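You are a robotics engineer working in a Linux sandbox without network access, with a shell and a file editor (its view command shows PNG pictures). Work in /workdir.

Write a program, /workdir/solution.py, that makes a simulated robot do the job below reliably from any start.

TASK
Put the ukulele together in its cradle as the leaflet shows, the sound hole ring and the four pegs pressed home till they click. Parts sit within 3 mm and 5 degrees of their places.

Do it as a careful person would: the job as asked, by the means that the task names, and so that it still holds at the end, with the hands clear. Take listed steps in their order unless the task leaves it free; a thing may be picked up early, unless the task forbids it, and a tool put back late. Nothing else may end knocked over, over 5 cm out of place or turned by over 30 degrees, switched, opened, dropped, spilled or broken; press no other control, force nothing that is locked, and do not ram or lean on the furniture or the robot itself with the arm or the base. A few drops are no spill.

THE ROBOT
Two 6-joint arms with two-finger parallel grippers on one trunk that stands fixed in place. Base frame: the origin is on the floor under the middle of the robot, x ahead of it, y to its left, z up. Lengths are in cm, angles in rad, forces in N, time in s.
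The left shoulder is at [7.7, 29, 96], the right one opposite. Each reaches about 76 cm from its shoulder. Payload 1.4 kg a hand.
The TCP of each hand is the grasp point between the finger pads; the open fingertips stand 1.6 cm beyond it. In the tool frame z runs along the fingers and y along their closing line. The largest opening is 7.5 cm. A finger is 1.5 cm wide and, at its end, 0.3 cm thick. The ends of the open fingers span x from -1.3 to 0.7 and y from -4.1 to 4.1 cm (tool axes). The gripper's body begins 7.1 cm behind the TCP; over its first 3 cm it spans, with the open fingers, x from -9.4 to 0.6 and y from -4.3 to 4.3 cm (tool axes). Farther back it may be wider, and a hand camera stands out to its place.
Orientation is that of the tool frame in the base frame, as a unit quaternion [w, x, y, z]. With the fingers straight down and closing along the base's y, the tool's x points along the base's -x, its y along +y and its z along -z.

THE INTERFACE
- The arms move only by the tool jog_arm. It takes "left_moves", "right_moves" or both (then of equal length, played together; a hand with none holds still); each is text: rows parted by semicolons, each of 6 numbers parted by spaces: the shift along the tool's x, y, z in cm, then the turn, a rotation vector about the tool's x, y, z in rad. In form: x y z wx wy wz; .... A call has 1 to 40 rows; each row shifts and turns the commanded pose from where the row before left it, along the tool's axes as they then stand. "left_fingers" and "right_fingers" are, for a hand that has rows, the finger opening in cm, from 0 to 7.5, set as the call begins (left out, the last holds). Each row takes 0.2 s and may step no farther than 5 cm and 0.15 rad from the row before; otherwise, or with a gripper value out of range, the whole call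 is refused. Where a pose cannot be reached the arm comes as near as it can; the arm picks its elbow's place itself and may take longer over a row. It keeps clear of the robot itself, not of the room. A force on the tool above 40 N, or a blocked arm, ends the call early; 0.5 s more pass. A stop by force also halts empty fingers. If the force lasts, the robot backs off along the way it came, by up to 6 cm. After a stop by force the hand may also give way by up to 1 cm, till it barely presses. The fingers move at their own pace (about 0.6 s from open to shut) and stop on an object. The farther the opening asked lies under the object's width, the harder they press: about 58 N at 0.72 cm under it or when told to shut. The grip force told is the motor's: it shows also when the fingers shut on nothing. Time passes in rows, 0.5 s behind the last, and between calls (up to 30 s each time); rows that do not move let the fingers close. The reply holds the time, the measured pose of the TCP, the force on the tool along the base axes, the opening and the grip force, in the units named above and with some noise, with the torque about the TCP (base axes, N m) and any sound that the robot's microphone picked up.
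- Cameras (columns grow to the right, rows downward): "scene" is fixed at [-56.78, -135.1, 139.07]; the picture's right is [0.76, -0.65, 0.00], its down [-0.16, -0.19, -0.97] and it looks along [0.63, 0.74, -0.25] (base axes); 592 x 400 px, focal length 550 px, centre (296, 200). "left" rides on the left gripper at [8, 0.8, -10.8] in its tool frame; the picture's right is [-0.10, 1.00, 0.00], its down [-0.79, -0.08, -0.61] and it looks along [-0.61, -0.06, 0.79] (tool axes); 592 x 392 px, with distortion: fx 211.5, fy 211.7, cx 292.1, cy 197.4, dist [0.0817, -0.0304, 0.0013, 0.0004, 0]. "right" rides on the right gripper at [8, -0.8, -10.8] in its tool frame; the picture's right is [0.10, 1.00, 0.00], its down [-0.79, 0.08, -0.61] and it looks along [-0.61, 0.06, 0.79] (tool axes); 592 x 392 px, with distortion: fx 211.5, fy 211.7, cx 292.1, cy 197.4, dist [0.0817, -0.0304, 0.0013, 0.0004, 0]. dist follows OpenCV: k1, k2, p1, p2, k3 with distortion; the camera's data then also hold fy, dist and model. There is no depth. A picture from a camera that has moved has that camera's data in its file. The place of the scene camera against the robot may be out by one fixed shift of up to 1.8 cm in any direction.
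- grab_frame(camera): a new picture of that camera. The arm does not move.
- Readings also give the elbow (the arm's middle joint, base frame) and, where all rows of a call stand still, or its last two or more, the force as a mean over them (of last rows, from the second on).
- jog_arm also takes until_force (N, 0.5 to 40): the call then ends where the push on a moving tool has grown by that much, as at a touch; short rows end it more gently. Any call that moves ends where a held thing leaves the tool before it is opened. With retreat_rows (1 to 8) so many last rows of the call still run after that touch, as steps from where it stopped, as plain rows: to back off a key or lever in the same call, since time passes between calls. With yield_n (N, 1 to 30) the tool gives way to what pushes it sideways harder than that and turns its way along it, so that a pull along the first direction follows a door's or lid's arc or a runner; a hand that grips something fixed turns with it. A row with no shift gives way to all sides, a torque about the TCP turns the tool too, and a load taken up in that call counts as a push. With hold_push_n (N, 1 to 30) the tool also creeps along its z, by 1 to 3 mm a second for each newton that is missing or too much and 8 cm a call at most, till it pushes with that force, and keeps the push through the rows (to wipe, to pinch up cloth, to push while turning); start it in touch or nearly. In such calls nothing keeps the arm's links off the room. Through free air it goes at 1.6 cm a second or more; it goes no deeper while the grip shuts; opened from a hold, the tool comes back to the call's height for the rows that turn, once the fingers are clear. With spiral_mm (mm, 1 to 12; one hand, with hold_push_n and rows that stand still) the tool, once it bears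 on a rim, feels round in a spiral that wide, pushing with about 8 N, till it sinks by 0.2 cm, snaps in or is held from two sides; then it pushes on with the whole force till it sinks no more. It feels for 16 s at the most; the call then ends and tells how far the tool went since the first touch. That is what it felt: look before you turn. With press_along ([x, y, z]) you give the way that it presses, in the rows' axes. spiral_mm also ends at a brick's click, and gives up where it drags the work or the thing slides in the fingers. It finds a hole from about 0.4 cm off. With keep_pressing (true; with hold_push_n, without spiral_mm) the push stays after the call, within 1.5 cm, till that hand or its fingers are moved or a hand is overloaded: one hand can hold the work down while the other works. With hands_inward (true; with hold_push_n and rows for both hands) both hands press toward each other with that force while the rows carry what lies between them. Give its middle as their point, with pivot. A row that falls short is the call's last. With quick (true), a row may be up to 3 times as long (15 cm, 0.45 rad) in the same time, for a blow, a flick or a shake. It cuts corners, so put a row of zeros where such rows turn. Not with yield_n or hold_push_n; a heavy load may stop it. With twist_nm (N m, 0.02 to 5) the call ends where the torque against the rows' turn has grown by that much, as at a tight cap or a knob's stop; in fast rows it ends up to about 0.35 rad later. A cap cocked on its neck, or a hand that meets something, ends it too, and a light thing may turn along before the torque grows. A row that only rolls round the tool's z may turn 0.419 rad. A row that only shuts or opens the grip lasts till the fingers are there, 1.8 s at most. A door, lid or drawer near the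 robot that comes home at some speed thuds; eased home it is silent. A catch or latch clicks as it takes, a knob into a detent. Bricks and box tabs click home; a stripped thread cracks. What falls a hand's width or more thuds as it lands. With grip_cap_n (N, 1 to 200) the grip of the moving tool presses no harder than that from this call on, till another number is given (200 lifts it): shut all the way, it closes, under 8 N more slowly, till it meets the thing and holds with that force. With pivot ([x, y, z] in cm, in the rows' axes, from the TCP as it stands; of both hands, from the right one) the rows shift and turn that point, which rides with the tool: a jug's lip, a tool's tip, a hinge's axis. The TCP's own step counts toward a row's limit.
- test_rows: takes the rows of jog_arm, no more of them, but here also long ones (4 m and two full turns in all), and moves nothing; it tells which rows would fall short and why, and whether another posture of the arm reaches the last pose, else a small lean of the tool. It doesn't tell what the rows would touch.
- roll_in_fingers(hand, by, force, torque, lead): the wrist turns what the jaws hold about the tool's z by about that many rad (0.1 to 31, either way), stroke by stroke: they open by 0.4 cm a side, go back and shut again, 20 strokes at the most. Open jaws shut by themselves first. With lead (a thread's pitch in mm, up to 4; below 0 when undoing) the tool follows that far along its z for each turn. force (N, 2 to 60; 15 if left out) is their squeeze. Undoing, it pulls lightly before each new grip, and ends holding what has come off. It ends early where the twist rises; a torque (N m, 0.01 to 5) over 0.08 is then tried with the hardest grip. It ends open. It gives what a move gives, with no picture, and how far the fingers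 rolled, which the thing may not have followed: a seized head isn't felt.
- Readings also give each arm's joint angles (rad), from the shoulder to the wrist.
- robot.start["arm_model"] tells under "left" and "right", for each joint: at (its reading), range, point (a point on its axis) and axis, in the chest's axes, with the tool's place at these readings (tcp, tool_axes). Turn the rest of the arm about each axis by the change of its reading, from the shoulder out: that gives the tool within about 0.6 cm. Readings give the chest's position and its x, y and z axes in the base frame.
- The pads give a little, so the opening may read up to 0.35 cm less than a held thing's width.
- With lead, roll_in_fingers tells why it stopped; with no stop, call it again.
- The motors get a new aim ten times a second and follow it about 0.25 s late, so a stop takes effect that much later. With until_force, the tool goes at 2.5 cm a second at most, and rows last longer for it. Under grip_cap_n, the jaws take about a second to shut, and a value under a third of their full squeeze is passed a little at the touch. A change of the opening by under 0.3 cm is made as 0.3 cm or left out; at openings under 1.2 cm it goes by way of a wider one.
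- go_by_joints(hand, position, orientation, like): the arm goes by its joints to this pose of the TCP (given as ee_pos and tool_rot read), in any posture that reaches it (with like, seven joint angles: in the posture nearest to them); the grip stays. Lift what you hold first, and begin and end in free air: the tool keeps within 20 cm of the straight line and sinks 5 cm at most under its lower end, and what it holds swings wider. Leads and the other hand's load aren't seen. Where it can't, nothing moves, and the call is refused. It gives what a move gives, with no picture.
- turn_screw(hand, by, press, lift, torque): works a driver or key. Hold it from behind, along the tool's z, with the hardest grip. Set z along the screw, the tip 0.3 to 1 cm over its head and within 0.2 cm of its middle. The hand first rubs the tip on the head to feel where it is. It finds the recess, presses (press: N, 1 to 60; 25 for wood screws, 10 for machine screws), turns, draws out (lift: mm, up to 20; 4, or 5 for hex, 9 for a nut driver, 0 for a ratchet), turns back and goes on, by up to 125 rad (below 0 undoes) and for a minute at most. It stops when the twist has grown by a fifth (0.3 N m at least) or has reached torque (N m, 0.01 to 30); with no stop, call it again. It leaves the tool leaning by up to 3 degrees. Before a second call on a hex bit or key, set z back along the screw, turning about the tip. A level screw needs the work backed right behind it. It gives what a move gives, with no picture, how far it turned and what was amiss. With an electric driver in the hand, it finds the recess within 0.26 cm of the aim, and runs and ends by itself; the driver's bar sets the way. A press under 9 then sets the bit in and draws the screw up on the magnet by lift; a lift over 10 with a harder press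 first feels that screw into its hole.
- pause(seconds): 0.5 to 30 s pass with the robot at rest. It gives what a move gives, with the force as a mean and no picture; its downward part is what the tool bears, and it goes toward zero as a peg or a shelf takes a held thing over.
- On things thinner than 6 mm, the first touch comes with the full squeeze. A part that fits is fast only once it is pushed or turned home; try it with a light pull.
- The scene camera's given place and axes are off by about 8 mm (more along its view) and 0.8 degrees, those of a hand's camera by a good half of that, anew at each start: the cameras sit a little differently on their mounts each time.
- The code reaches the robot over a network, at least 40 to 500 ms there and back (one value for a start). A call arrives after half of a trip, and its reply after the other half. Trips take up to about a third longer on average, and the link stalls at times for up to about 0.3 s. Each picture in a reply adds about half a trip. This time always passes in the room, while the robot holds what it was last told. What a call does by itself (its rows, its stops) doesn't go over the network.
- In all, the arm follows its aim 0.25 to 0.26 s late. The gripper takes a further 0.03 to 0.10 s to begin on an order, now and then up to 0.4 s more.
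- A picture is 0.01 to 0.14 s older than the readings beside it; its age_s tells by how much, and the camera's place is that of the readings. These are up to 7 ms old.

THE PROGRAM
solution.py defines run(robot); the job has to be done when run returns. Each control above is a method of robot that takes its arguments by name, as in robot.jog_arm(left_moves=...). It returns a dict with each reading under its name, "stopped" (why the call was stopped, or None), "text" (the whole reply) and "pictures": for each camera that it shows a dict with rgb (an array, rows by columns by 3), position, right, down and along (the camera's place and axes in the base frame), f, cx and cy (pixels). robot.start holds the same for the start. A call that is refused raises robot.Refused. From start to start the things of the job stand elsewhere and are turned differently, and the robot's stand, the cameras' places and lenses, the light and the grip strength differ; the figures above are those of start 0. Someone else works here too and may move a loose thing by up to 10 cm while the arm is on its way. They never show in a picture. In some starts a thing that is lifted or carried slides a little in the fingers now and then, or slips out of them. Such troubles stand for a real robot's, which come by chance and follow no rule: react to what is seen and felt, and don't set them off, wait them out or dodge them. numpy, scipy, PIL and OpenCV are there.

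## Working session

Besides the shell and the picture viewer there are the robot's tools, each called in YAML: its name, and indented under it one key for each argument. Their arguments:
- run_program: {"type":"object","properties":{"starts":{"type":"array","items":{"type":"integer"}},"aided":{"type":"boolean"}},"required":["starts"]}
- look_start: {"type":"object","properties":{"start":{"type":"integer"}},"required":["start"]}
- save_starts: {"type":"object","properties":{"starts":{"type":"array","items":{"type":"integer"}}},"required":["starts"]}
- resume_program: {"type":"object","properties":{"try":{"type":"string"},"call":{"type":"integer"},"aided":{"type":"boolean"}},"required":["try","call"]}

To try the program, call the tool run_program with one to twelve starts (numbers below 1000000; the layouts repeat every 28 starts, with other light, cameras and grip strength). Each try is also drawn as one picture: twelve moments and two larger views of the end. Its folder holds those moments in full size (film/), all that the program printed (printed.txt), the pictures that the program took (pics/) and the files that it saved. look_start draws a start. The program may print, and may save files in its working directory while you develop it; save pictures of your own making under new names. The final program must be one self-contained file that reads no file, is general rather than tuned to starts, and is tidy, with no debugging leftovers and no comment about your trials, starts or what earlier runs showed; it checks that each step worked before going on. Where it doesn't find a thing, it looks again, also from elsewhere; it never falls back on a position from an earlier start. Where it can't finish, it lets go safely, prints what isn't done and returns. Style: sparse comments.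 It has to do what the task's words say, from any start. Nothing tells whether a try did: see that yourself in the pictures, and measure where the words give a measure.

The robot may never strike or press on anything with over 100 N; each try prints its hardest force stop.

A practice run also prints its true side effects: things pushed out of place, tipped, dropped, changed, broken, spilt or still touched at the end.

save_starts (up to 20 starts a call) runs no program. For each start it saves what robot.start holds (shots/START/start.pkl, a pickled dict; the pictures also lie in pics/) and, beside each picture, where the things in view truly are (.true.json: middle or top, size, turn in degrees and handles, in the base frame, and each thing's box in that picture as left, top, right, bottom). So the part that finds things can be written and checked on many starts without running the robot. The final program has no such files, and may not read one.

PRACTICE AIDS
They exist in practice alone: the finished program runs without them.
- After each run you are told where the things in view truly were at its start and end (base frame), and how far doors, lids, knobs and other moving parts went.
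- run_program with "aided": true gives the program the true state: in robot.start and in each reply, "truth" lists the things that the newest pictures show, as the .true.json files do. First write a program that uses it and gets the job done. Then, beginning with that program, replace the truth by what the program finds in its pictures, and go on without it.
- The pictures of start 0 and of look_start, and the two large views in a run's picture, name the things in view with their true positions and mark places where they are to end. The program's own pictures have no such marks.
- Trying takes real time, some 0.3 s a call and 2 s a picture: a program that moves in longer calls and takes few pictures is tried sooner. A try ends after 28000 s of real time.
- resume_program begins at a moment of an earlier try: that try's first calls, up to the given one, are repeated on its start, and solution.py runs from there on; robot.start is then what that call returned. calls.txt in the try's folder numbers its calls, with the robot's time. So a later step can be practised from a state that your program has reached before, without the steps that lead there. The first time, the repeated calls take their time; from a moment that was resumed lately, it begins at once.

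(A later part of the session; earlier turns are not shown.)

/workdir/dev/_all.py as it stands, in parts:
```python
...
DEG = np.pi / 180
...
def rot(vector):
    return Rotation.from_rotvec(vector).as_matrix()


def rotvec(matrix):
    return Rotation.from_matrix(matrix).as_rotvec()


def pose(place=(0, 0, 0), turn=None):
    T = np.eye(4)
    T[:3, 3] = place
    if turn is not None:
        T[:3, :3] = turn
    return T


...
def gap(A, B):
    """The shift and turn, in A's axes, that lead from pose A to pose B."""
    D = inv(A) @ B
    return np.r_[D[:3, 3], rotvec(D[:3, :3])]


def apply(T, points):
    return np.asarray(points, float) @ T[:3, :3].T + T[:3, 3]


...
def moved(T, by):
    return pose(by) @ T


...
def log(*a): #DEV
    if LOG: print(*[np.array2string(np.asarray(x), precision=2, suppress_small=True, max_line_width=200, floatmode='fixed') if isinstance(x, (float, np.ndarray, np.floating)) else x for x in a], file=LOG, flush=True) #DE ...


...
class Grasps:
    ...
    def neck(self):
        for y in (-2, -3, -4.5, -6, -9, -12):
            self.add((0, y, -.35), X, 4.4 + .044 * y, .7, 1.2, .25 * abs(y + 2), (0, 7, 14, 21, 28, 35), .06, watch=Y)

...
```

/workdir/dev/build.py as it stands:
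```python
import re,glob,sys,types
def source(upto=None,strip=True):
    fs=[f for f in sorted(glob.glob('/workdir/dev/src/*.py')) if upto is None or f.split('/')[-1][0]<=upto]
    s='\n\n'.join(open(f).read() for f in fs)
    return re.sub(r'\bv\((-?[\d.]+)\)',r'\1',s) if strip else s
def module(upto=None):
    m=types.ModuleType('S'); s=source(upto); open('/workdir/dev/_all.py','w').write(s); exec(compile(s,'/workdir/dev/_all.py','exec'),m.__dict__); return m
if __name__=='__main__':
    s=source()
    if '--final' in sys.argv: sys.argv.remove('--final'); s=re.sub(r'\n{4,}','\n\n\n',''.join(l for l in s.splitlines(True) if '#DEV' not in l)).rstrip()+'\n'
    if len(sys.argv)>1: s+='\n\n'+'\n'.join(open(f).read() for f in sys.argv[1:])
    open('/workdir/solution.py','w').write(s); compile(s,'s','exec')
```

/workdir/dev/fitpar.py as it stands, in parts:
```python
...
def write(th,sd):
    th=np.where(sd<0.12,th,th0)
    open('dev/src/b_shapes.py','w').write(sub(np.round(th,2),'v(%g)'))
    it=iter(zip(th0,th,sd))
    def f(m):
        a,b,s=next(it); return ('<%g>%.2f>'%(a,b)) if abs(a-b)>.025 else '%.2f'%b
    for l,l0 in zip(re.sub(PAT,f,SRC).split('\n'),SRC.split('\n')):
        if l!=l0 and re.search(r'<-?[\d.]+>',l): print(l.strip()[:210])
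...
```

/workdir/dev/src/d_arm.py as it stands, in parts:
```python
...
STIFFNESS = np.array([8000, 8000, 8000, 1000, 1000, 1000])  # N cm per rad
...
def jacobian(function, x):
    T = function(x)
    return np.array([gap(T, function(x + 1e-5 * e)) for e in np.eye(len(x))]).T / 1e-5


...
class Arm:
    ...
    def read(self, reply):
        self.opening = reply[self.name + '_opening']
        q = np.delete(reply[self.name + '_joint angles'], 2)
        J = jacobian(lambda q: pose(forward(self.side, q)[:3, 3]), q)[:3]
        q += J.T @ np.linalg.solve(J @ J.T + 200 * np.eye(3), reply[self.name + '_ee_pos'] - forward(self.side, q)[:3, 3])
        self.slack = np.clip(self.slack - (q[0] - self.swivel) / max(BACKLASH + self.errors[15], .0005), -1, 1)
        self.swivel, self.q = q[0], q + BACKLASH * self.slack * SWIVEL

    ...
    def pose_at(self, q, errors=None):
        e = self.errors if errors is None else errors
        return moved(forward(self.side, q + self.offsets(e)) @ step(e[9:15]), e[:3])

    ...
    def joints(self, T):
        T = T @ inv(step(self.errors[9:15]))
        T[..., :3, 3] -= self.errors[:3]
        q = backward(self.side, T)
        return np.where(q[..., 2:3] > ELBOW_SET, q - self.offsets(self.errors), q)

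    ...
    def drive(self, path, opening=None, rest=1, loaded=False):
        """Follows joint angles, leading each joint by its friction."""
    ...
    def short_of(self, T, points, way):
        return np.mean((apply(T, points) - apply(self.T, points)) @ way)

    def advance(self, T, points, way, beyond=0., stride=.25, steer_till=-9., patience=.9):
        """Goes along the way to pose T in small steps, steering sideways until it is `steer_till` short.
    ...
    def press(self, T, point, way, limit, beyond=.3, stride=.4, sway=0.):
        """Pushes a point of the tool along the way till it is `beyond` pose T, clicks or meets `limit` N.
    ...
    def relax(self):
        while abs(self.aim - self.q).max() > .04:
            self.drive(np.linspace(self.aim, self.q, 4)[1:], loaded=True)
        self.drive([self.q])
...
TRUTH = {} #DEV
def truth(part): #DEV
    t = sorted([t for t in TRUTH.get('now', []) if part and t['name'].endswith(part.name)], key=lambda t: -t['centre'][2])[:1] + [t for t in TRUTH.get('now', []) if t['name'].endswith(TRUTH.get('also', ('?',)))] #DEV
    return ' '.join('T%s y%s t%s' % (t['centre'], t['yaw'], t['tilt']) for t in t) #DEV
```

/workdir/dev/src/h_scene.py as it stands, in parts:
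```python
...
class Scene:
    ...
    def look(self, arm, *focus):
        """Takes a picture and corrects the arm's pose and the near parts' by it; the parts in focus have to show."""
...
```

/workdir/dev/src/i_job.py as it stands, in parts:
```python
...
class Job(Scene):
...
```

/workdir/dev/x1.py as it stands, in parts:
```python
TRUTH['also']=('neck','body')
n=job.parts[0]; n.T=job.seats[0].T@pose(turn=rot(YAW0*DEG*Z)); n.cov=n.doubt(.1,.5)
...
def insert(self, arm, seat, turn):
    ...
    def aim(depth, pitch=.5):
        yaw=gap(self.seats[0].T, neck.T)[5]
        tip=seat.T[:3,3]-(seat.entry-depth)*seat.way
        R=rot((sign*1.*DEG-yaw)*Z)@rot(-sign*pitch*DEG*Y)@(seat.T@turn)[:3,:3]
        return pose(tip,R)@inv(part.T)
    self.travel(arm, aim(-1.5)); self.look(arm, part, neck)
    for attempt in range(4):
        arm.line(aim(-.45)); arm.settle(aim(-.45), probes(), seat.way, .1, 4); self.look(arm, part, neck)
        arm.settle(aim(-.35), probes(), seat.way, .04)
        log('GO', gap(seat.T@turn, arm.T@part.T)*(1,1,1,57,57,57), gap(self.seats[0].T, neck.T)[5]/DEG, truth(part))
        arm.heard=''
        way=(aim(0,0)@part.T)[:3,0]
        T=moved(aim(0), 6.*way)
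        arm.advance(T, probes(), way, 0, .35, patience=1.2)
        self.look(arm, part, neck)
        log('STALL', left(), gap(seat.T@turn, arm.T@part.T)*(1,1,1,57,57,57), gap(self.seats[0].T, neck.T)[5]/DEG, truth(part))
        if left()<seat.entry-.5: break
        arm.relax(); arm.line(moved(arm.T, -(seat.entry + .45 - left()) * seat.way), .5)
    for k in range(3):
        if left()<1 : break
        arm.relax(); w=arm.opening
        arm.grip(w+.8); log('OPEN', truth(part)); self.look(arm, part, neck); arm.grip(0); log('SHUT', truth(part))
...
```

View /workdir/dev/m.png

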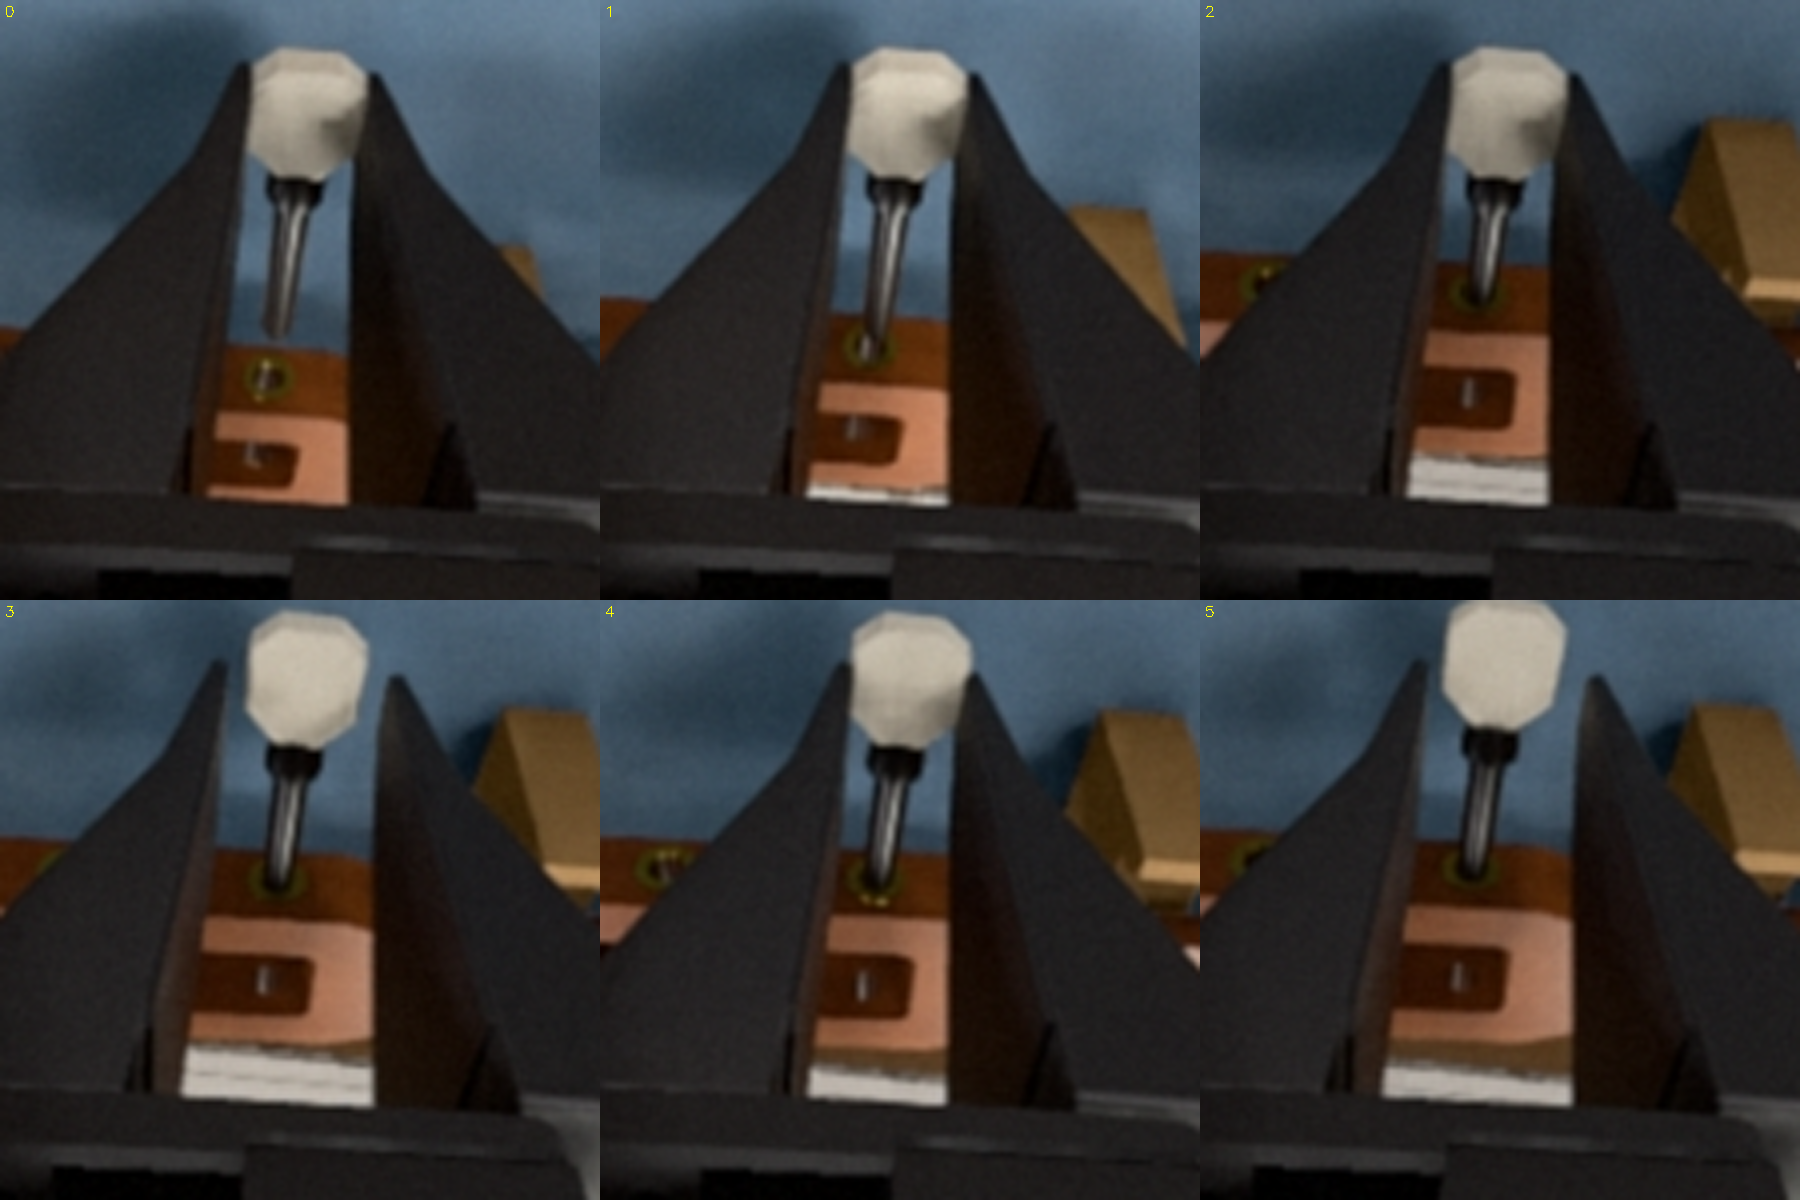

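```bash
cd /workdir; grep -l "ROUTE ring" runs/*/log.txt; for f in $(grep -l "ROUTE ring" runs/*/log.txt | tail -3); do echo == $f; sed 's/  */ /g; s/\[ /[/g' $f | sed -n '/^ROUTE ring/,/^PLACED ring/p' | grep -v "snap [0-9]\|^look\|^travel" | tail -42| cut -c1-150; done
```

```text
runs/022_start24/log.txt
runs/023_start24/log.txt
== runs/022_start24/log.txt
ROUTE ring 0.17 left lean/tilt [-22.50 0.00] [0.00 -0.50 1.34] True
 adv 1.58 1.58 [-0.03 0.05 -0.02]
 adv 1.13 1.31 [-0.08 0.06 -0.04]
 adv 0.68 0.86 [-0.23 0.01 -0.09]
 adv 0.23 0.45 [-0.03 -0.01 -0.01]
 adv -0.22 -0.03 [0.14 -0.09 0.07]
gripped ring 5.60 5.35 [-0.16 0.21 0.02 -0.13 -0.50 0.09]
 refit neck 0.53 0.84 0.18
 refit neck 0.52 0.83 0.20
 adv 1.18 1.18 [-0.01 -0.03 0.00]
 adv 0.93 1.07 [0.13 -0.06 0.00]
 adv 0.68 0.71 [-0.00 -0.01 0.00]
 adv 0.43 0.60 [0.05 0.06 -0.00]
 adv 0.18 0.71 [0.13 0.06 0.00]
 adv -0.07 0.58 [0.06 0.03 -0.00]
 adv -0.32 0.57 [0.05 0.01 0.00]
 adv -0.57 0.59 [0.08 -0.02 0.00]
 adv -0.82 0.53 [0.07 -0.02 -0.00]
 adv -1.07 0.52 [0.07 0.00 -0.00]
insert ring 0 0.52 [0.00 0.00 0.00] [-0.07 -0.00 -0.52]
 refit neck 0.44 0.98 0.22
 adv 1.23 1.23 [-0.00 0.07 0.00]
 adv 0.98 1.13 [-0.01 0.06 0.00]
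 adv 0.73 0.57 [-0.06 0.02 -0.00]
 adv 0.48 0.75 [0.20 -0.15 0.00]
 adv 0.23 0.47 [0.07 -0.01 0.00]
 adv -0.02 0.46 [0.05 -0.01 0.00]
 adv -0.27 0.38 [0.01 -0.05 0.00]
 adv -0.52 0.38 [0.01 -0.05 0.00]
 adv -0.77 0.37 [0.02 -0.04 0.00]
 adv -1.02 0.35 [0.03 -0.04 0.00]
 adv -1.27 0.40 [0.05 -0.02 0.00]
 press 4 [0.35 -0.34 -0.45] [0.54 1.52 -0.37]
 press 7 [0.45 -0.41 -0.11] [0.08 1.24 -0.20]
 press 10 [0.52 -0.38 0.06] [0.03 1.46 -0.12]
 press 13 [0.50 -0.48 0.21] [-0.65 1.49 0.17]
 press 16 [0.52 -0.52 0.32] [-0.64 2.13 0.13]
 press 19 [0.62 -0.58 0.49] [-0.81 1.96 0.16]
 press 22 [0.67 -0.61 0.69] [-0.81 2.39 0.15]
 ! ["left joints allow a turn about the tool's z of: [1.745, -2.443]", 'stops so far: 1', 'stopped in row 2 (left hand): the arm was blocked (hand on 
== runs/023_start24/log.txt
ROUTE ring 0.17 left lean/tilt [-22.50 0.00] [0.00 0.50 1.34] True
 adv 1.61 0 [0.03 0.07 0.03] [0.07 -0.14 -0.21]
 adv 1.16 0.45 [0.02 -0.06 -0.02] [-0.20 0.09 0.02]
 adv 0.83 0.45 [0.22 0.11 0.09] [0.34 -0.22 0.08]
 adv 0.29 0.45 [-0.15 0.06 -0.02] [-0.28 0.27 0.14]
 adv 0.02 0.29 [-0.29 0.05 -0.06] [-0.51 0.42 0.13]
gripped ring 5.60 5.45 [-0.08 -0.06 0.06 0.10 -0.10 -0.54]
 adv 1.20 0 [0.04 0.03 0.00] [0.00 0.04 -0.05]
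 adv 1.01 0.25 [0.05 -0.01 0.00] [-0.00 -0.05 -0.14]
 adv 0.58 0.25 [0.01 0.02 -0.00] [-0.03 -0.26 0.05]
 adv 0.55 0.25 [0.06 -0.04 0.00] [-0.01 -0.30 0.08]
 adv 0.47 0.50 [0.03 -0.01 0.00] [-0.07 -0.11 0.02]
 adv 0.42 0.75 [0.06 -0.01 0.00] [-0.09 -0.23 0.03]
 adv 0.43 0.25 [0.08 -0.02 0.00] [-0.09 -0.25 0.03]
 adv 0.41 0.50 [0.07 -0.04 0.00] [-0.08 -0.27 0.05]
 adv 0.39 0.75 [0.07 -0.07 0.00] [-0.07 -0.32 0.07]
 adv 0.38 1.00 [0.08 -0.07 0.00] [-0.08 -0.33 0.07]
insert ring 0 0.38 [0.00 0.00 0.00] [-0.08 0.07 -0.38]
RELEASED ring [0.17 0.48] [-0.05 -0.02 0.17 0.46 0.19 59.61] False
 adv 0.93 0 [0.03 0.09 0.00] [-0.23 -0.16 -0.38]
 adv 0.46 0.30 [-0.05 0.18 0.00] [-0.17 0.29 0.11]
 adv 0.26 0.30 [0.16 -0.01 0.00] [-0.07 -0.31 -0.26]
 adv 0.19 0.30 [0.13 -0.03 0.00] [0.19 -0.14 0.13]
 adv 0.18 0.60 [0.16 -0.02 0.00] [0.07 -0.21 0.02]
 press 2 [-0.12 -0.02 -0.10] [-0.11 -0.55 0.06] [1.70 -0.70 6.30]
 press 4 [-0.07 -0.00 -0.04] [-0.08 -0.47 -0.10] [1.20 0.60 6.00]
 press 6 [-0.04 0.02 0.02] [0.01 0.06 -0.11] [-0.20 0.40 8.80]
 press 8 [-0.01 -0.01 0.12] [-0.09 0.21 0.04] [-0.50 1.60 10.40]
 press 10 [0.00 0.01 0.20] [-0.10 0.05 -0.05] [0.80 -0.40 13.40]
 press 12 [0.03 0.02 0.25] [0.03 0.19 0.05] [-1.50 1.40 14.10]
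 ! heard: snap
 press 14 [0.07 -0.03 0.42] [-0.09 0.06 0.06] [-0.50 1.00 16.90]
 press 16 [0.12 -0.04 0.50] [-0.07 0.13 0.05] [-0.60 0.90 18.40]
 press 18 [0.21 0.03 0.58] [0.33 0.67 0.02] [-2.00 1.10 20.30]
PLACED ring [0.02 0.94] [0.01 -0.01 -0.01 0.46 0.40 60.42] False
```

```bash
cd /workdir/dev; python - <<'EOF'
s=open('x1.py').read()
a=s.index("        arm.advance(T, probes(), way, 0, .35, patience=1.2)")
s=s[:a]+'''        arm.advance(T, probes(), way, 0, .35, patience=.8)
        break
    log('body', self.body.T[:3,3], rotvec(self.body.T[:3,:3])/DEG)
    point=probes()[0]
    T=pose(apply(arm.T,point),rot(sign*1.*DEG*Z)@T[:3,:3])@pose(-point)
    force=1.5
    side=np.cross(Z,way)
    for k in range(12):
        gone=-arm.short_of(T,point[None],way)
        J = jacobian(lambda q: pose(apply(arm.pose_at(q), point)), arm.q)[:3]
        bend = J.T @ way / STIFFNESS
        d=rot((45+90*k+20*(k//2))*DEG*way)@side
        amp=.5 if gone<.4 else .15
        offs=[a*amp*d for a in (.5,1,1,.5,0,-.5,-1,-1,-.5,0,.5,1,.5,0)]
        arm.drive(arm.joints(np.array([moved(T,gone*way+o) for o in offs]))+force*bend,loaded=True)
        log('  shake',force,d,-arm.short_of(T,point[None],way),apply(arm.T,point)-apply(T,point),T[:3,:3]@gap(T,arm.T)[3:]/DEG,truth(part))
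        if k==5 and gone<.4: force=3
        if gone>2.6: break
    self.look(arm, part, neck)
    log('STALL', left(), gap(seat.T@turn, arm.T@part.T)*(1,1,1,57,57,57), gap(self.seats[0].T, neck.T)[5]/DEG, truth(part))
    arm.relax()
    if left()<1: seat.clicked=arm.press(arm.T, probes()[0], way, 12, 3, .7)
Job.insert=insert
'''
open('x1.py','w').write(s)
EOF
python build.py run_a.py
```

```text
(no output)
```

resume_program:
  try: "024_start1"
  call: 76
  aided: true

```text
start 1: the program ran to its end; ended at 250 s after 70 calls; force stops 0; side effects: none; picture: runs/030_start1/film.png
truly, at the start (base frame, cm): ukulele neck middle [41.5, -19.2, 77.2], turned -90.0 degrees; ukulele fretboard middle [40.0, 25.0, 76.0], turned -90.0 degrees; ebony string nut middle [54.5, 33.5, 76.2], turned -90.0 degrees; ukulele bridge middle [37.1, 1.3, 75.4], turned 152.0 degrees; bridge saddle middle [62.0, 29.3, 75.4], turned 18.0 degrees; sound hole ring middle [56.0, 39.3, 75.4], turned -36.0 degrees; friction peg middle [51.3, -35.0, 76.5], turned 0.0 degrees; friction peg middle [55.5, -35.0, 76.5], turned 0.0 degrees; friction peg middle [59.7, -35.0, 76.5], turned 0.0 degrees; friction peg middle [63.9, -35.0, 76.5], turned 0.0 degrees; blue patch plug middle [60.5, 43.2, 74.7], turned -90.0 degrees; blue patch plug middle [60.5, 47.4, 74.7], turned -90.0 degrees; red patch plug middle [60.5, 51.6, 74.7], turned -90.0 degrees
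truly, at the end (base frame, cm): ukulele neck middle [58.6, -13.2, 78.7], turned -89.0 degrees; ukulele fretboard middle [40.0, 25.0, 76.0], turned -90.0 degrees; ukulele bridge middle [37.1, 1.3, 75.4], turned 152.0 degrees; bridge saddle middle [62.0, 29.3, 75.4], turned 18.0 degrees; sound hole ring middle [55.7, 39.1, 75.5], turned -40.0 degrees; friction peg middle [54.0, -20.1, 79.3], turned -89.0 degrees; friction peg middle [55.5, -35.0, 76.5], turned 0.0 degrees; friction peg middle [59.6, -35.0, 76.5], turned 0.0 degrees; friction peg middle [63.8, -35.0, 76.5], turned 0.0 degrees; ukulele work board middle [51.5, -1.0, 76.9], turned -90.0 degrees; yellow patch plug middle [60.5, -45.2, 74.7], turned -90.0 degrees; yellow patch plug middle [60.5, -49.4, 74.7], turned -90.0 degrees; ukulele kit leaflet middle [83.3, -9.4, 87.3], turned -95.0 degrees; ukulele body middle [58.0, 13.0, 78.0], turned -88.0 degrees; yellow pedal lead middle [71.4, -47.3, 74.3]; green patch plug middle [60.5, -53.6, 74.7], turned -90.0 degrees
```

```bash
cd /workdir; sed 's/  */ /g; s/\[ /[/g' runs/030_start1/log.txt | sed -n '/^GO/,$p' | grep -v "snap [0-9]" | cut -c1-200
```

```text
GO [-4.69 -0.02 0.01 -0.03 -0.58 0.20] 0.94 T[51.4, -20.0, 79.4] y-90.0 t90 T[57.6, -13.2, 78.7] y-91.0 t0 T[57.9, 12.9, 78.0] y-90.0 t0
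 adv 6.31 0 [-0.00 -0.02 0.01] [0.02 -0.08 -0.14] T[51.4, -20.0, 79.4] y-90.0 t90 T[57.6, -13.2, 78.7] y-91.0 t0 T[57.9, 12.9, 78.0] y-90.0 t0
 adv 5.99 0.35 [0.00 -0.01 0.08] [0.04 -0.05 0.09] T[51.7, -20.0, 79.5] y-90.0 t90 T[57.6, -13.2, 78.7] y-91.0 t0 T[57.9, 12.9, 78.0] y-90.0 t0
 adv 5.65 0.35 [-0.00 -0.03 0.06] [0.03 -0.19 -0.07] T[52.0, -20.0, 79.5] y-90.0 t90 T[57.6, -13.2, 78.7] y-91.0 t0 T[57.9, 12.9, 78.0] y-90.0 t0
 adv 5.40 0.35 [-0.00 -0.02 0.00] [0.06 0.03 -0.01] T[52.3, -20.0, 79.5] y-90.0 t90 T[57.6, -13.2, 78.7] y-91.0 t1 T[57.9, 12.9, 78.0] y-91.0 t0
 adv 5.09 0.35 [0.00 0.00 0.01] [0.10 0.11 0.03] T[52.6, -20.0, 79.5] y-90.0 t90 T[57.7, -13.2, 78.7] y-91.0 t1 T[57.9, 12.9, 78.0] y-91.0 t0
 adv 4.74 0.35 [-0.00 -0.06 -0.02] [0.12 0.13 0.19] T[53.0, -20.0, 79.5] y-91.0 t90 T[57.7, -13.2, 78.6] y-90.0 t1 T[57.9, 12.9, 78.0] y-91.0 t0
 adv 4.46 0.35 [-0.00 -0.02 0.02] [-0.30 0.02 -0.18] T[53.2, -20.0, 79.5] y-90.0 t90 T[57.7, -13.2, 78.6] y-90.0 t1 T[57.9, 12.9, 78.0] y-91.0 t0
 adv 4.21 0.35 [-0.00 -0.07 0.01] [0.11 0.59 -0.02] T[53.5, -20.0, 79.5] y-90.0 t90 T[57.9, -13.2, 78.6] y-90.0 t0 T[57.9, 12.9, 78.0] y-91.0 t0
 adv 3.97 0.35 [-0.00 -0.12 0.01] [0.30 0.28 0.12] T[53.7, -20.0, 79.5] y-90.0 t90 T[58.0, -13.2, 78.6] y-89.0 t0 T[57.9, 12.9, 78.0] y-91.0 t0
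 adv 3.93 0.35 [-0.00 -0.08 0.04] [-0.08 0.32 -0.15] T[53.7, -20.1, 79.5] y-90.0 t90 T[58.1, -13.2, 78.7] y-89.0 t0 T[57.9, 12.9, 78.0] y-90.0 t0
 adv 3.69 0.70 [-0.00 -0.07 0.02] [0.09 0.67 0.13] T[54.0, -20.0, 79.5] y-90.0 t90 T[58.3, -13.2, 78.7] y-89.0 t0 T[57.9, 13.0, 78.0] y-90.0 t0
 adv 3.35 0.35 [-0.00 -0.06 0.04] [0.20 0.32 0.13] T[54.3, -20.0, 79.5] y-90.0 t90 T[58.5, -13.2, 78.7] y-88.0 t0 T[58.0, 13.0, 78.0] y-90.0 t0
 adv 3.33 0.35 [-0.00 -0.07 0.01] [0.21 0.35 -0.29] T[54.3, -20.0, 79.5] y-90.0 t90 T[58.5, -13.2, 78.7] y-88.0 t0 T[58.0, 13.0, 78.0] y-90.0 t0
 adv 3.30 0.70 [-0.00 -0.04 -0.01] [0.23 1.22 -0.12] T[54.3, -20.0, 79.6] y-90.0 t89 T[58.5, -13.2, 78.7] y-88.0 t0 T[58.0, 13.0, 78.0] y-90.0 t0
 adv 3.23 1.05 [-0.00 -0.05 -0.05] [0.20 0.79 0.13] T[54.4, -20.0, 79.5] y-90.0 t90 T[58.6, -13.2, 78.7] y-88.0 t1 T[58.0, 13.0, 78.1] y-89.0 t1
 adv 3.20 0.35 [-0.00 -0.05 -0.07] [0.21 0.79 0.02] T[54.4, -20.0, 79.5] y-90.0 t90 T[58.6, -13.2, 78.7] y-88.0 t1 T[57.9, 13.0, 78.1] y-89.0 t1
 adv 3.20 0.70 [-0.00 -0.05 -0.10] [0.21 0.82 -0.26] T[54.4, -20.0, 79.5] y-90.0 t90 T[58.6, -13.2, 78.7] y-88.0 t1 T[57.9, 13.0, 78.2] y-89.0 t1
 adv 3.18 1.05 [-0.00 -0.07 -0.08] [-0.05 0.89 -0.08] T[54.4, -20.0, 79.5] y-90.0 t90 T[58.6, -13.2, 78.7] y-88.0 t1 T[57.9, 13.0, 78.2] y-89.0 t1
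body [-0.01 0.05 0.00] [0.08 -0.04 -1.28]
 shake 1.50 [0.00 0.71 0.71] 0.31 [0.31 -0.08 0.74] [-0.12 -0.87 0.05] T[54.7, -20.1, 80.0] y-89.0 t92 T[58.9, -13.2, 79.1] y-88.0 t1 T[58.1, 13.0, 78.0] y-89.0 t0
 shake 1.50 [-0.00 -0.71 0.71] 0.34 [0.34 -0.03 0.64] [-0.03 -0.40 -0.15] T[54.8, -20.1, 80.0] y-89.0 t91 T[58.9, -13.2, 79.0] y-88.0 t1 T[58.1, 13.0, 78.0] y-89.0 t0
 shake 1.50 [-0.00 -0.42 -0.91] 0.32 [0.33 0.04 0.67] [0.17 -0.32 -0.12] T[54.8, -20.1, 80.0] y-89.0 t91 T[58.9, -13.2, 79.0] y-88.0 t1 T[58.1, 13.0, 78.0] y-89.0 t0
 shake 1.50 [0.00 0.91 -0.42] 0.32 [0.33 -0.07 0.61] [-0.24 -0.38 0.17] T[54.8, -20.1, 79.9] y-89.0 t91 T[58.8, -13.2, 79.0] y-88.0 t1 T[58.0, 13.0, 78.0] y-89.0 t0
 shake 1.50 [0.00 0.09 1.00] 0.45 [0.45 -0.05 0.67] [-0.18 -0.58 0.05] T[54.9, -20.1, 80.0] y-89.0 t91 T[58.9, -13.2, 79.1] y-88.0 t1 T[58.0, 13.0, 78.1] y-88.0 t0
 shake 1.50 [-0.00 -1.00 0.09] 0.43 [0.43 -0.02 0.69] [-0.14 -0.25 -0.04] T[54.9, -20.1, 80.0] y-89.0 t91 T[58.9, -13.2, 79.1] y-88.0 t1 T[58.0, 13.0, 78.1] y-88.0 t0
 shake 1.50 [-0.00 0.26 -0.97] 0.42 [0.42 -0.06 0.60] [-0.23 -0.29 -0.06] T[54.8, -20.1, 80.0] y-89.0 t91 T[58.9, -13.2, 79.1] y-88.0 t1 T[58.0, 13.0, 78.1] y-88.0 t0
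 shake 1.50 [0.01 0.97 0.26] 0.41 [0.41 -0.14 0.61] [-0.48 -0.27 -0.09] T[54.8, -20.1, 80.0] y-89.0 t91 T[58.9, -13.2, 79.1] y-88.0 t1 T[58.0, 13.0, 78.0] y-88.0 t0
 shake 1.50 [-0.00 -0.57 0.82] 0.39 [0.39 -0.11 0.54] [-0.36 -0.26 -0.07] T[54.8, -20.1, 79.9] y-89.0 t91 T[58.9, -13.2, 79.0] y-88.0 t1 T[58.0, 13.0, 78.1] y-88.0 t0
 shake 1.50 [-0.01 -0.82 -0.57] 0.46 [0.46 0.01 0.61] [-0.06 -0.43 0.19] T[54.9, -20.1, 80.0] y-89.0 t91 T[58.9, -13.2, 79.1] y-88.0 t1 T[58.0, 13.0, 78.1] y-88.0 t0
 shake 1.50 [0.00 0.82 -0.57] 0.41 [0.41 -0.03 0.59] [-0.11 -0.26 -0.16] T[54.8, -20.1, 80.0] y-89.0 t91 T[58.9, -13.2, 79.1] y-88.0 t1 T[58.0, 13.0, 78.0] y-88.0 t0
 shake 1.50 [0.00 0.57 0.82] 0.41 [0.41 -0.04 0.54] [-0.14 -0.30 -0.05] T[54.8, -20.1, 79.9] y-89.0 t91 T[58.9, -13.2, 79.0] y-88.0 t1 T[58.0, 13.0, 78.1] y-88.0 t0
look right 0.80 634 [0.10 0.09 -0.01 -0.05 0.20 -0.03] body 0.73 88 neck 0.13 260 peg 0.71 44 peg 0.90 85 peg 0.84 70 peg 0.90 61
 held [0.02 0.02 0.03 0.02 -0.19 0.18] [-3.19 -33.08 5.04] [0.68 0.04] T[54.8, -20.1, 79.9] y-89.0 t91 T[58.9, -13.2, 79.0] y-88.0 t1 T[58.0, 13.0, 78.1] y-88.0 t0
 refit neck 0.72 1.09 0.64
STALL 2.83 [-2.83 -0.09 -0.08 0.76 1.42 -1.83] 3.64 T[54.8, -20.1, 79.9] y-89.0 t91 T[58.9, -13.2, 79.0] y-88.0 t1 T[58.0, 13.0, 78.1] y-88.0 t0
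look right 0.78 821 [0.01 0.01 0.08 -0.02 -0.08 -0.17] body 0.73 69 neck 0.72 193 peg 0.88 50 peg 0.92 83 peg 0.86 70 peg 0.91 56
 held [-0.01 0.03 0.03 0.01 -0.20 0.16] [-3.67 -33.06 4.96] [0.33 0.06] T[54.4, -20.1, 79.8] y-89.0 t91 T[58.7, -13.2, 78.8] y-89.0 t1 T[58.0, 13.0, 78.0] y-88.0 t0
HELD [-3.05 0.04 0.10 0.27 -1.60 -2.08] T[54.4, -20.1, 79.8] y-89.0 t91 T[58.7, -13.2, 78.8] y-89.0 t1 T[58.0, 13.0, 78.0] y-88.0 t0
look right 0.77 879 [0.01 0.02 0.01 -0.04 -0.02 -0.04] body 0.82 139 neck 0.70 232 peg 0.82 60 peg 0.91 69 peg 0.90 57
RELEASED peg [3.40 4.66] [-3.41 0.01 0.38 -0.14 -4.55 -0.85] False
PLACED peg [3.40 4.66] [-3.41 0.01 0.38 -0.14 -4.55 -0.85] False T[54.0, -20.1, 79.3] y-89.0 t96 T[58.6, -13.2, 78.7] y-89.0 t0 T[58.0, 13.0, 78.0] y-88.0 t0
CHECKPOINT 7 call 146 pics 8 t 155 backlash [3.53 2.91]
```

```bash
cd /workdir/dev; python - <<'EOF'
s=open('x1.py').read()
a=s.index("        arm.advance(T, probes(), way, 0, .35, patience=.8)")
s=s[:a]+'''        arm.advance(moved(aim(0), 2.*way), probes(), way, 0, .35, patience=.5)
        break
    def depth():
        t={x['name']:x['centre'] for x in sorted(TRUTH['now'],key=lambda x:x['centre'][2])}
        return t['friction peg'][0]+3.65-(58+1.48*(t['ukulele neck'][0]-58)-2.3)
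    log('DEPTH',depth())
    base=aim(0,0); mouth=apply(part.T,[(-1.5,0,0)])
    at=apply(arm.T,mouth)[0]
    for dz,pitch,dy,yaw in ((-.25,2.5,0,0),(-.25,-2.5,0,0),(-.25,2.5,.25,2.5),(-.25,2.5,-.25,-2.5),(-.25,-2.5,.25,-2.5),(-.25,-2.5,-.25,2.5),(.25,-2.5,0,0),(.25,2.5,0,0),(0,0,0,0)):
        R=rot((yaw+.5)*DEG*Z)@rot(pitch*DEG*Y)@base[:3,:3]
        arm.relax()
        x=apply(arm.T,mouth)[0,0]
        T=pose((x,at[1]+dy,at[2]+dz),R)@pose(-mouth[0])
        arm.drive(arm.joints(np.array([moved(T,-.5*way)]*2)),loaded=True)
        log('BIAS',dz,pitch,dy,yaw,depth(),truth(part))
        for d in (-.1,.3,.7,1.1,1.5):
            arm.drive(arm.joints(np.array([moved(T,d*way)])),loaded=True)
            log('   ',d,depth(),apply(arm.T,mouth)[0]-at,truth(part))
        if depth()>2: break
    arm.advance(moved(arm.T,3*way), probes(), way, 0, .35, patience=.8)
    log('DEPTH',depth())
    self.look(arm, part, neck)
    log('STALL', left(), gap(seat.T@turn, arm.T@part.T)*(1,1,1,57,57,57), gap(self.seats[0].T, neck.T)[5]/DEG, truth(part))
    arm.relax()
    if left()<1: seat.clicked=arm.press(arm.T, probes()[0], way, 12, 3, .7)
Job.insert=insert
'''
open('x1.py','w').write(s)
EOF
sed -i "s/TRUTH\['also'\]=('neck','body')/TRUTH['also']=('neck',)/" x1.py; python build.py run_a.py
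```

```text
(no output)
```

resume_program:
  try: "024_start1"
  call: 76
  aided: true

```text
start 1: the program ran to its end; ended at 274 s after 121 calls; force stops 0; side effects: none; picture: runs/031_start1/film.png
truly, at the start (base frame, cm): ukulele neck middle [41.5, -19.2, 77.2], turned -90.0 degrees; ukulele fretboard middle [40.0, 25.0, 76.0], turned -90.0 degrees; ebony string nut middle [54.5, 33.5, 76.2], turned -90.0 degrees; ukulele bridge middle [37.1, 1.3, 75.4], turned 152.0 degrees; bridge saddle middle [62.0, 29.3, 75.4], turned 18.0 degrees; sound hole ring middle [56.0, 39.3, 75.4], turned -36.0 degrees; friction peg middle [51.3, -35.0, 76.5], turned 0.0 degrees; friction peg middle [55.5, -35.0, 76.5], turned 0.0 degrees; friction peg middle [59.7, -35.0, 76.5], turned 0.0 degrees; friction peg middle [63.9, -35.0, 76.5], turned 0.0 degrees; blue patch plug middle [60.5, 43.2, 74.7], turned -90.0 degrees; blue patch plug middle [60.5, 47.4, 74.7], turned -90.0 degrees; red patch plug middle [60.5, 51.6, 74.7], turned -90.0 degrees
truly, at the end (base frame, cm): ukulele neck middle [58.6, -13.2, 78.7], turned -88.0 degrees; ukulele fretboard middle [40.0, 25.0, 76.0], turned -90.0 degrees; ukulele bridge middle [37.2, 1.3, 75.4], turned 152.0 degrees; bridge saddle middle [62.0, 29.3, 75.4], turned 18.0 degrees; sound hole ring middle [55.8, 39.0, 75.5], turned -40.0 degrees; friction peg middle [54.3, -20.1, 79.3], turned -90.0 degrees; friction peg middle [55.4, -35.0, 76.5], turned 0.0 degrees; friction peg middle [59.6, -35.0, 76.5], turned 0.0 degrees; friction peg middle [63.8, -35.0, 76.5], turned 0.0 degrees; ukulele work board middle [51.5, -1.0, 76.9], turned -90.0 degrees; yellow patch plug middle [60.5,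 -45.2, 74.7], turned -90.0 degrees; ukulele kit leaflet middle [83.3, -9.4, 87.3], turned -95.0 degrees; yellow patch plug middle [60.5, -49.4, 74.7], turned -90.0 degrees; ukulele body middle [57.9, 12.9, 78.0], turned -89.0 degrees; yellow pedal lead middle [71.4, -47.3, 74.3]; green patch plug middle [60.5, -53.6, 74.7], turned -90.0 degrees
```

```bash
cd /workdir; sed 's/  */ /g; s/\[ /[/g' runs/031_start1/log.txt | sed -n '/^GO/,$p' | grep -v "snap [0-9]" | cut -c1-150
```

```text
GO [-4.61 -0.03 0.03 0.04 -0.66 0.34] 0.75 T[51.4, -20.0, 79.5] y-90.0 t91 T[57.6, -13.2, 78.7] y-91.0 t0
 adv 2.23 0 [-0.00 -0.03 0.03] [-0.04 -0.16 -0.09] T[51.4, -20.0, 79.5] y-90.0 t91 T[57.6, -13.2, 78.7] y-91.0 t0
 adv 1.84 0.35 [0.00 0.07 0.01] [-0.08 -0.28 -0.08] T[51.7, -20.0, 79.5] y-90.0 t91 T[57.6, -13.2, 78.7] y-91.0 t0
 adv 1.65 0.35 [0.00 0.00 -0.02] [0.09 0.32 -0.26] T[51.9, -20.0, 79.5] y-90.0 t90 T[57.6, -13.2, 78.7] y-91.0 t0
 adv 1.37 0.35 [0.00 0.03 0.00] [0.06 0.12 -0.06] T[52.2, -20.0, 79.5] y-90.0 t90 T[57.6, -13.2, 78.7] y-91.0 t0
 adv 0.98 0.35 [-0.00 -0.04 -0.01] [0.03 -0.03 0.14] T[52.6, -20.0, 79.5] y-91.0 t90 T[57.6, -13.2, 78.7] y-91.0 t0
 adv 0.50 0.35 [-0.00 -0.00 0.01] [0.01 -0.16 0.21] T[53.1, -20.0, 79.5] y-91.0 t91 T[57.7, -13.2, 78.7] y-91.0 t0
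 adv 0.36 0.35 [-0.00 0.00 0.03] [-0.25 0.42 -0.17] T[53.2, -20.0, 79.6] y-90.0 t90 T[57.7, -13.2, 78.7] y-90.0 t0
 adv 0.05 0.35 [-0.00 -0.02 0.05] [-0.03 0.33 0.01] T[53.5, -20.0, 79.5] y-91.0 t90 T[57.9, -13.2, 78.6] y-90.0 t0
 adv -0.06 0.15 [0.00 -0.03 -0.02] [0.07 0.28 0.12] T[53.6, -20.0, 79.5] y-91.0 t90 T[58.0, -13.2, 78.6] y-89.0 t0
DEPTH 1.55
BIAS -0.25 2.50 0 0 1.20 T[53.4, -20.1, 79.6] y-90.0 t88 T[58.1, -13.2, 78.7] y-89.0 t0
 -0.10 1.30 [-0.20 0.00 0.02] T[53.5, -20.1, 79.6] y-90.0 t88 T[58.1, -13.2, 78.7] y-89.0 t0
 0.30 1.50 [0.06 -0.02 -0.03] T[53.7, -20.1, 79.6] y-90.0 t88 T[58.1, -13.2, 78.6] y-89.0 t0
 0.70 1.45 [0.18 -0.02 -0.07] T[53.8, -20.1, 79.6] y-90.0 t87 T[58.2, -13.2, 78.6] y-89.0 t0
 1.10 1.55 [0.28 -0.01 -0.11] T[53.9, -20.1, 79.6] y-90.0 t87 T[58.2, -13.2, 78.6] y-89.0 t0
 1.50 1.51 [0.67 -0.03 -0.14] T[54.3, -20.1, 79.6] y-90.0 t87 T[58.5, -13.2, 78.6] y-88.0 t0
BIAS -0.25 -2.50 0 0 1.21 T[54.0, -20.1, 79.2] y-91.0 t95 T[58.5, -13.2, 78.6] y-88.0 t0
 -0.10 1.31 [0.49 0.01 -0.20] T[54.1, -20.1, 79.3] y-91.0 t95 T[58.5, -13.2, 78.7] y-88.0 t0
 0.30 1.51 [0.65 -0.07 -0.20] T[54.3, -20.1, 79.3] y-91.0 t94 T[58.5, -13.2, 78.7] y-88.0 t0
 0.70 1.36 [0.67 -0.07 -0.24] T[54.3, -20.1, 79.3] y-91.0 t94 T[58.6, -13.2, 78.6] y-88.0 t0
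 1.10 1.36 [0.68 -0.07 -0.22] T[54.3, -20.1, 79.4] y-90.0 t93 T[58.6, -13.2, 78.7] y-88.0 t0
 1.50 1.36 [0.69 -0.07 -0.23] T[54.3, -20.1, 79.4] y-90.0 t92 T[58.6, -13.2, 78.7] y-88.0 t0
BIAS -0.25 2.50 0.25 2.50 1.26 T[53.9, -20.1, 79.5] y-88.0 t90 T[58.4, -13.2, 78.7] y-89.0 t0
 -0.10 1.36 [0.38 0.12 -0.21] T[54.0, -20.1, 79.5] y-88.0 t90 T[58.4, -13.2, 78.7] y-89.0 t1
 0.30 1.36 [0.63 0.06 -0.18] T[54.3, -20.2, 79.6] y-88.0 t90 T[58.6, -13.2, 78.7] y-88.0 t0
 0.70 1.36 [0.68 0.09 -0.20] T[54.3, -20.2, 79.6] y-88.0 t89 T[58.6, -13.2, 78.7] y-88.0 t0
 1.10 1.46 [0.73 0.04 -0.17] T[54.4, -20.2, 79.6] y-88.0 t89 T[58.6, -13.2, 78.7] y-88.0 t0
 1.50 1.46 [0.74 0.02 -0.20] T[54.4, -20.2, 79.7] y-88.0 t88 T[58.6, -13.2, 78.7] y-88.0 t0
BIAS -0.25 2.50 -0.25 -2.50 1.31 T[54.1, -20.0, 79.5] y-93.0 t91 T[58.5, -13.3, 78.7] y-88.0 t0
 -0.10 1.41 [0.59 -0.11 -0.25] T[54.2, -20.0, 79.5] y-93.0 t91 T[58.5, -13.3, 78.7] y-88.0 t0
 0.30 1.51 [0.63 -0.06 -0.28] T[54.3, -20.0, 79.5] y-93.0 t90 T[58.5, -13.3, 78.7] y-88.0 t0
 0.70 1.51 [0.65 -0.08 -0.26] T[54.3, -20.0, 79.6] y-92.0 t90 T[58.5, -13.3, 78.7] y-88.0 t0
 1.10 1.51 [0.67 -0.12 -0.25] T[54.3, -20.1, 79.6] y-92.0 t89 T[58.5, -13.3, 78.7] y-88.0 t0
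 1.50 1.51 [0.70 -0.14 -0.25] T[54.3, -20.1, 79.6] y-92.0 t88 T[58.5, -13.3, 78.7] y-88.0 t0
BIAS -0.25 -2.50 0.25 -2.50 1.41 T[53.9, -19.9, 79.2] y-94.0 t96 T[58.3, -13.2, 78.6] y-89.0 t1
 -0.10 1.41 [0.27 0.03 -0.38] T[53.9, -19.9, 79.2] y-94.0 t96 T[58.3, -13.2, 78.7] y-89.0 t1
 0.30 1.31 [0.47 -0.00 -0.36] T[54.1, -20.0, 79.3] y-94.0 t96 T[58.5, -13.2, 78.7] y-89.0 t1
 0.70 1.26 [0.62 -0.01 -0.37] T[54.2, -20.0, 79.3] y-93.0 t95 T[58.6, -13.2, 78.7] y-89.0 t1
 1.10 1.36 [0.68 0.03 -0.34] T[54.3, -19.9, 79.3] y-93.0 t94 T[58.6, -13.2, 78.7] y-89.0 t1
 1.50 1.36 [0.71 0.04 -0.36] T[54.3, -19.9, 79.3] y-93.0 t93 T[58.6, -13.2, 78.6] y-88.0 t1
BIAS -0.25 -2.50 -0.25 2.50 1.41 T[53.9, -20.1, 79.2] y-89.0 t97 T[58.3, -13.2, 78.7] y-89.0 t1
 -0.10 1.41 [0.33 -0.01 -0.35] T[53.9, -20.1, 79.2] y-88.0 t96 T[58.3, -13.2, 78.7] y-89.0 t1
 0.30 1.41 [0.60 -0.02 -0.33] T[54.2, -20.2, 79.3] y-88.0 t96 T[58.5, -13.2, 78.7] y-88.0 t0
 0.70 1.36 [0.70 -0.02 -0.34] T[54.3, -20.2, 79.3] y-88.0 t95 T[58.6, -13.2, 78.7] y-88.0 t0
 1.10 1.51 [0.72 -0.05 -0.35] T[54.3, -20.2, 79.3] y-88.0 t94 T[58.5, -13.2, 78.7] y-88.0 t0
 1.50 1.51 [0.73 -0.07 -0.37] T[54.3, -20.2, 79.4] y-88.0 t93 T[58.5, -13.2, 78.7] y-88.0 t0
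BIAS 0.25 -2.50 0 0 1.40 T[53.6, -20.0, 79.3] y-91.0 t96 T[58.1, -13.2, 78.7] y-90.0 t0
 -0.10 1.41 [0.33 0.01 0.04] T[53.9, -20.0, 79.7] y-91.0 t96 T[58.3, -13.2, 78.9] y-89.0 t1
 0.30 1.41 [0.61 -0.06 -0.11] T[54.2, -20.1, 79.5] y-91.0 t96 T[58.5, -13.2, 78.8] y-88.0 t1
 0.70 1.46 [0.81 -0.06 -0.12] T[54.4, -20.1, 79.5] y-91.0 t95 T[58.6, -13.2, 78.8] y-88.0 t0
 1.10 1.31 [0.84 -0.02 -0.08] T[54.4, -20.1, 79.6] y-90.0 t94 T[58.7, -13.2, 78.8] y-88.0 t1
 1.50 1.31 [0.87 -0.05 -0.07] T[54.4, -20.1, 79.6] y-90.0 t94 T[58.7, -13.2, 78.8] y-88.0 t1
BIAS 0.25 2.50 0 0 1.46 T[54.1, -20.0, 80.0] y-91.0 t92 T[58.4, -13.2, 79.0] y-89.0 t1
 -0.10 1.31 [0.78 0.02 0.12] T[54.4, -20.0, 79.9] y-91.0 t91 T[58.7, -13.2, 78.9] y-88.0 t1
 0.30 1.41 [0.84 0.01 0.06] T[54.5, -20.1, 79.8] y-91.0 t91 T[58.7, -13.2, 78.9] y-88.0 t1
 0.70 1.41 [0.85 -0.01 0.05] T[54.5, -20.1, 79.9] y-90.0 t90 T[58.7, -13.2, 78.9] y-88.0 t1
 1.10 1.41 [0.85 -0.04 0.07] T[54.5, -20.1, 79.9] y-90.0 t89 T[58.7, -13.2, 78.9] y-88.0 t1
 1.50 1.41 [0.87 -0.04 0.07] T[54.5, -20.1, 80.0] y-90.0 t88 T[58.7, -13.2, 78.9] y-88.0 t1
BIAS 0 0 0 0 1.26 T[54.2, -20.1, 79.4] y-91.0 t94 T[58.6, -13.2, 78.7] y-89.0 t0
 -0.10 1.31 [0.80 -0.01 -0.04] T[54.4, -20.0, 79.6] y-91.0 t94 T[58.7, -13.2, 78.8] y-88.0 t1
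 0.30 1.36 [0.68 -0.07 -0.19] T[54.3, -20.1, 79.5] y-91.0 t93 T[58.6, -13.2, 78.7] y-88.0 t0
 0.70 1.46 [0.79 -0.05 -0.12] T[54.4, -20.1, 79.6] y-91.0 t92 T[58.6, -13.2, 78.8] y-88.0 t0
 1.10 1.46 [0.81 -0.09 -0.15] T[54.4, -20.1, 79.6] y-90.0 t92 T[58.6, -13.2, 78.8] y-88.0 t0
 1.50 1.46 [0.82 -0.08 -0.13] T[54.4, -20.1, 79.7] y-90.0 t91 T[58.6, -13.2, 78.8] y-88.0 t0
 adv 3.00 0 [0.00 0.00 0.00] [0.00 0.00 0.00] T[54.4, -20.1, 79.7] y-90.0 t91 T[58.6, -13.2, 78.8] y-88.0 t0
 adv 2.98 0.35 [0.00 0.01 -0.02] [0.00 0.65 -0.08] T[54.4, -20.1, 79.7] y-90.0 t90 T[58.6, -13.2, 78.8] y-88.0 t0
 adv 2.94 0.70 [0.00 -0.02 -0.04] [-0.06 0.78 -0.01] T[54.4, -20.1, 79.7] y-90.0 t90 T[58.6, -13.2, 78.8] y-88.0 t0
 adv 2.92 1.05 [0.00 -0.05 -0.04] [-0.00 1.13 -0.03] T[54.4, -20.1, 79.7] y-90.0 t90 T[58.7, -13.2, 78.8] y-88.0 t0
DEPTH 1.31
look right 0.77 806 [0.15 0.15 -0.01 -0.06 0.20 -0.17] body 0.85 50 neck 0.68 198 peg 0.88 46 peg 0.95 80 peg 0.85 68 peg 0.87 55
 held [0.00 -0.03 0.03 -0.01 -0.21 -0.16] [-3.55 -33.04 4.62] [-3.70 -0.64] T[54.4, -20.1, 79.7] y-90.0 t90 T[58.7, -13.2, 78.8] y-88.0 t0
 refit neck 0.68 1.11 0.65
STALL 2.97 [-2.97 0.06 -0.38 -0.52 2.89 -2.72] 4.27 T[54.4, -20.1, 79.7] y-90.0 t90 T[58.7, -13.2, 78.8] y-88.0 t0
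look right 0.78 790 [-0.04 -0.06 0.09 0.17 -0.08 -0.02] body 0.89 44 neck 0.69 198 peg 0.92 45 peg 0.95 81 peg 0.84 67 peg 0.96 52
 held [-0.00 -0.01 0.03 -0.01 -0.21 -0.05] [-3.72 -33.03 4.44] [-3.77 -0.60] T[54.3, -20.1, 79.5] y-90.0 t90 T[58.6, -13.2, 78.6] y-88.0 t0
 refit neck 0.69 1.10 0.65
HELD [-2.91 -0.01 -0.48 -0.65 3.32 -2.25] T[54.3, -20.1, 79.5] y-90.0 t90 T[58.6, -13.2, 78.6] y-88.0 t0
look right 0.79 909 [-0.05 0.03 0.04 -0.02 -0.07 0.13] body 0.80 113 neck 0.78 236 peg 0.94 53 peg 0.87 68 peg 0.91 54 peg 0.91 50
RELEASED peg [3.09 3.18] [-3.08 -0.03 -0.43 -0.55 1.93 -2.45] False
PLACED peg [3.09 3.18] [-3.08 -0.03 -0.43 -0.55 1.93 -2.45] False T[54.3, -20.1, 79.3] y-90.0 t95 T[58.6, -13.2, 78.7] y-88.0 t0
CHECKPOINT 7 call 197 pics 8 t 219 backlash [3.53 2.96]
```

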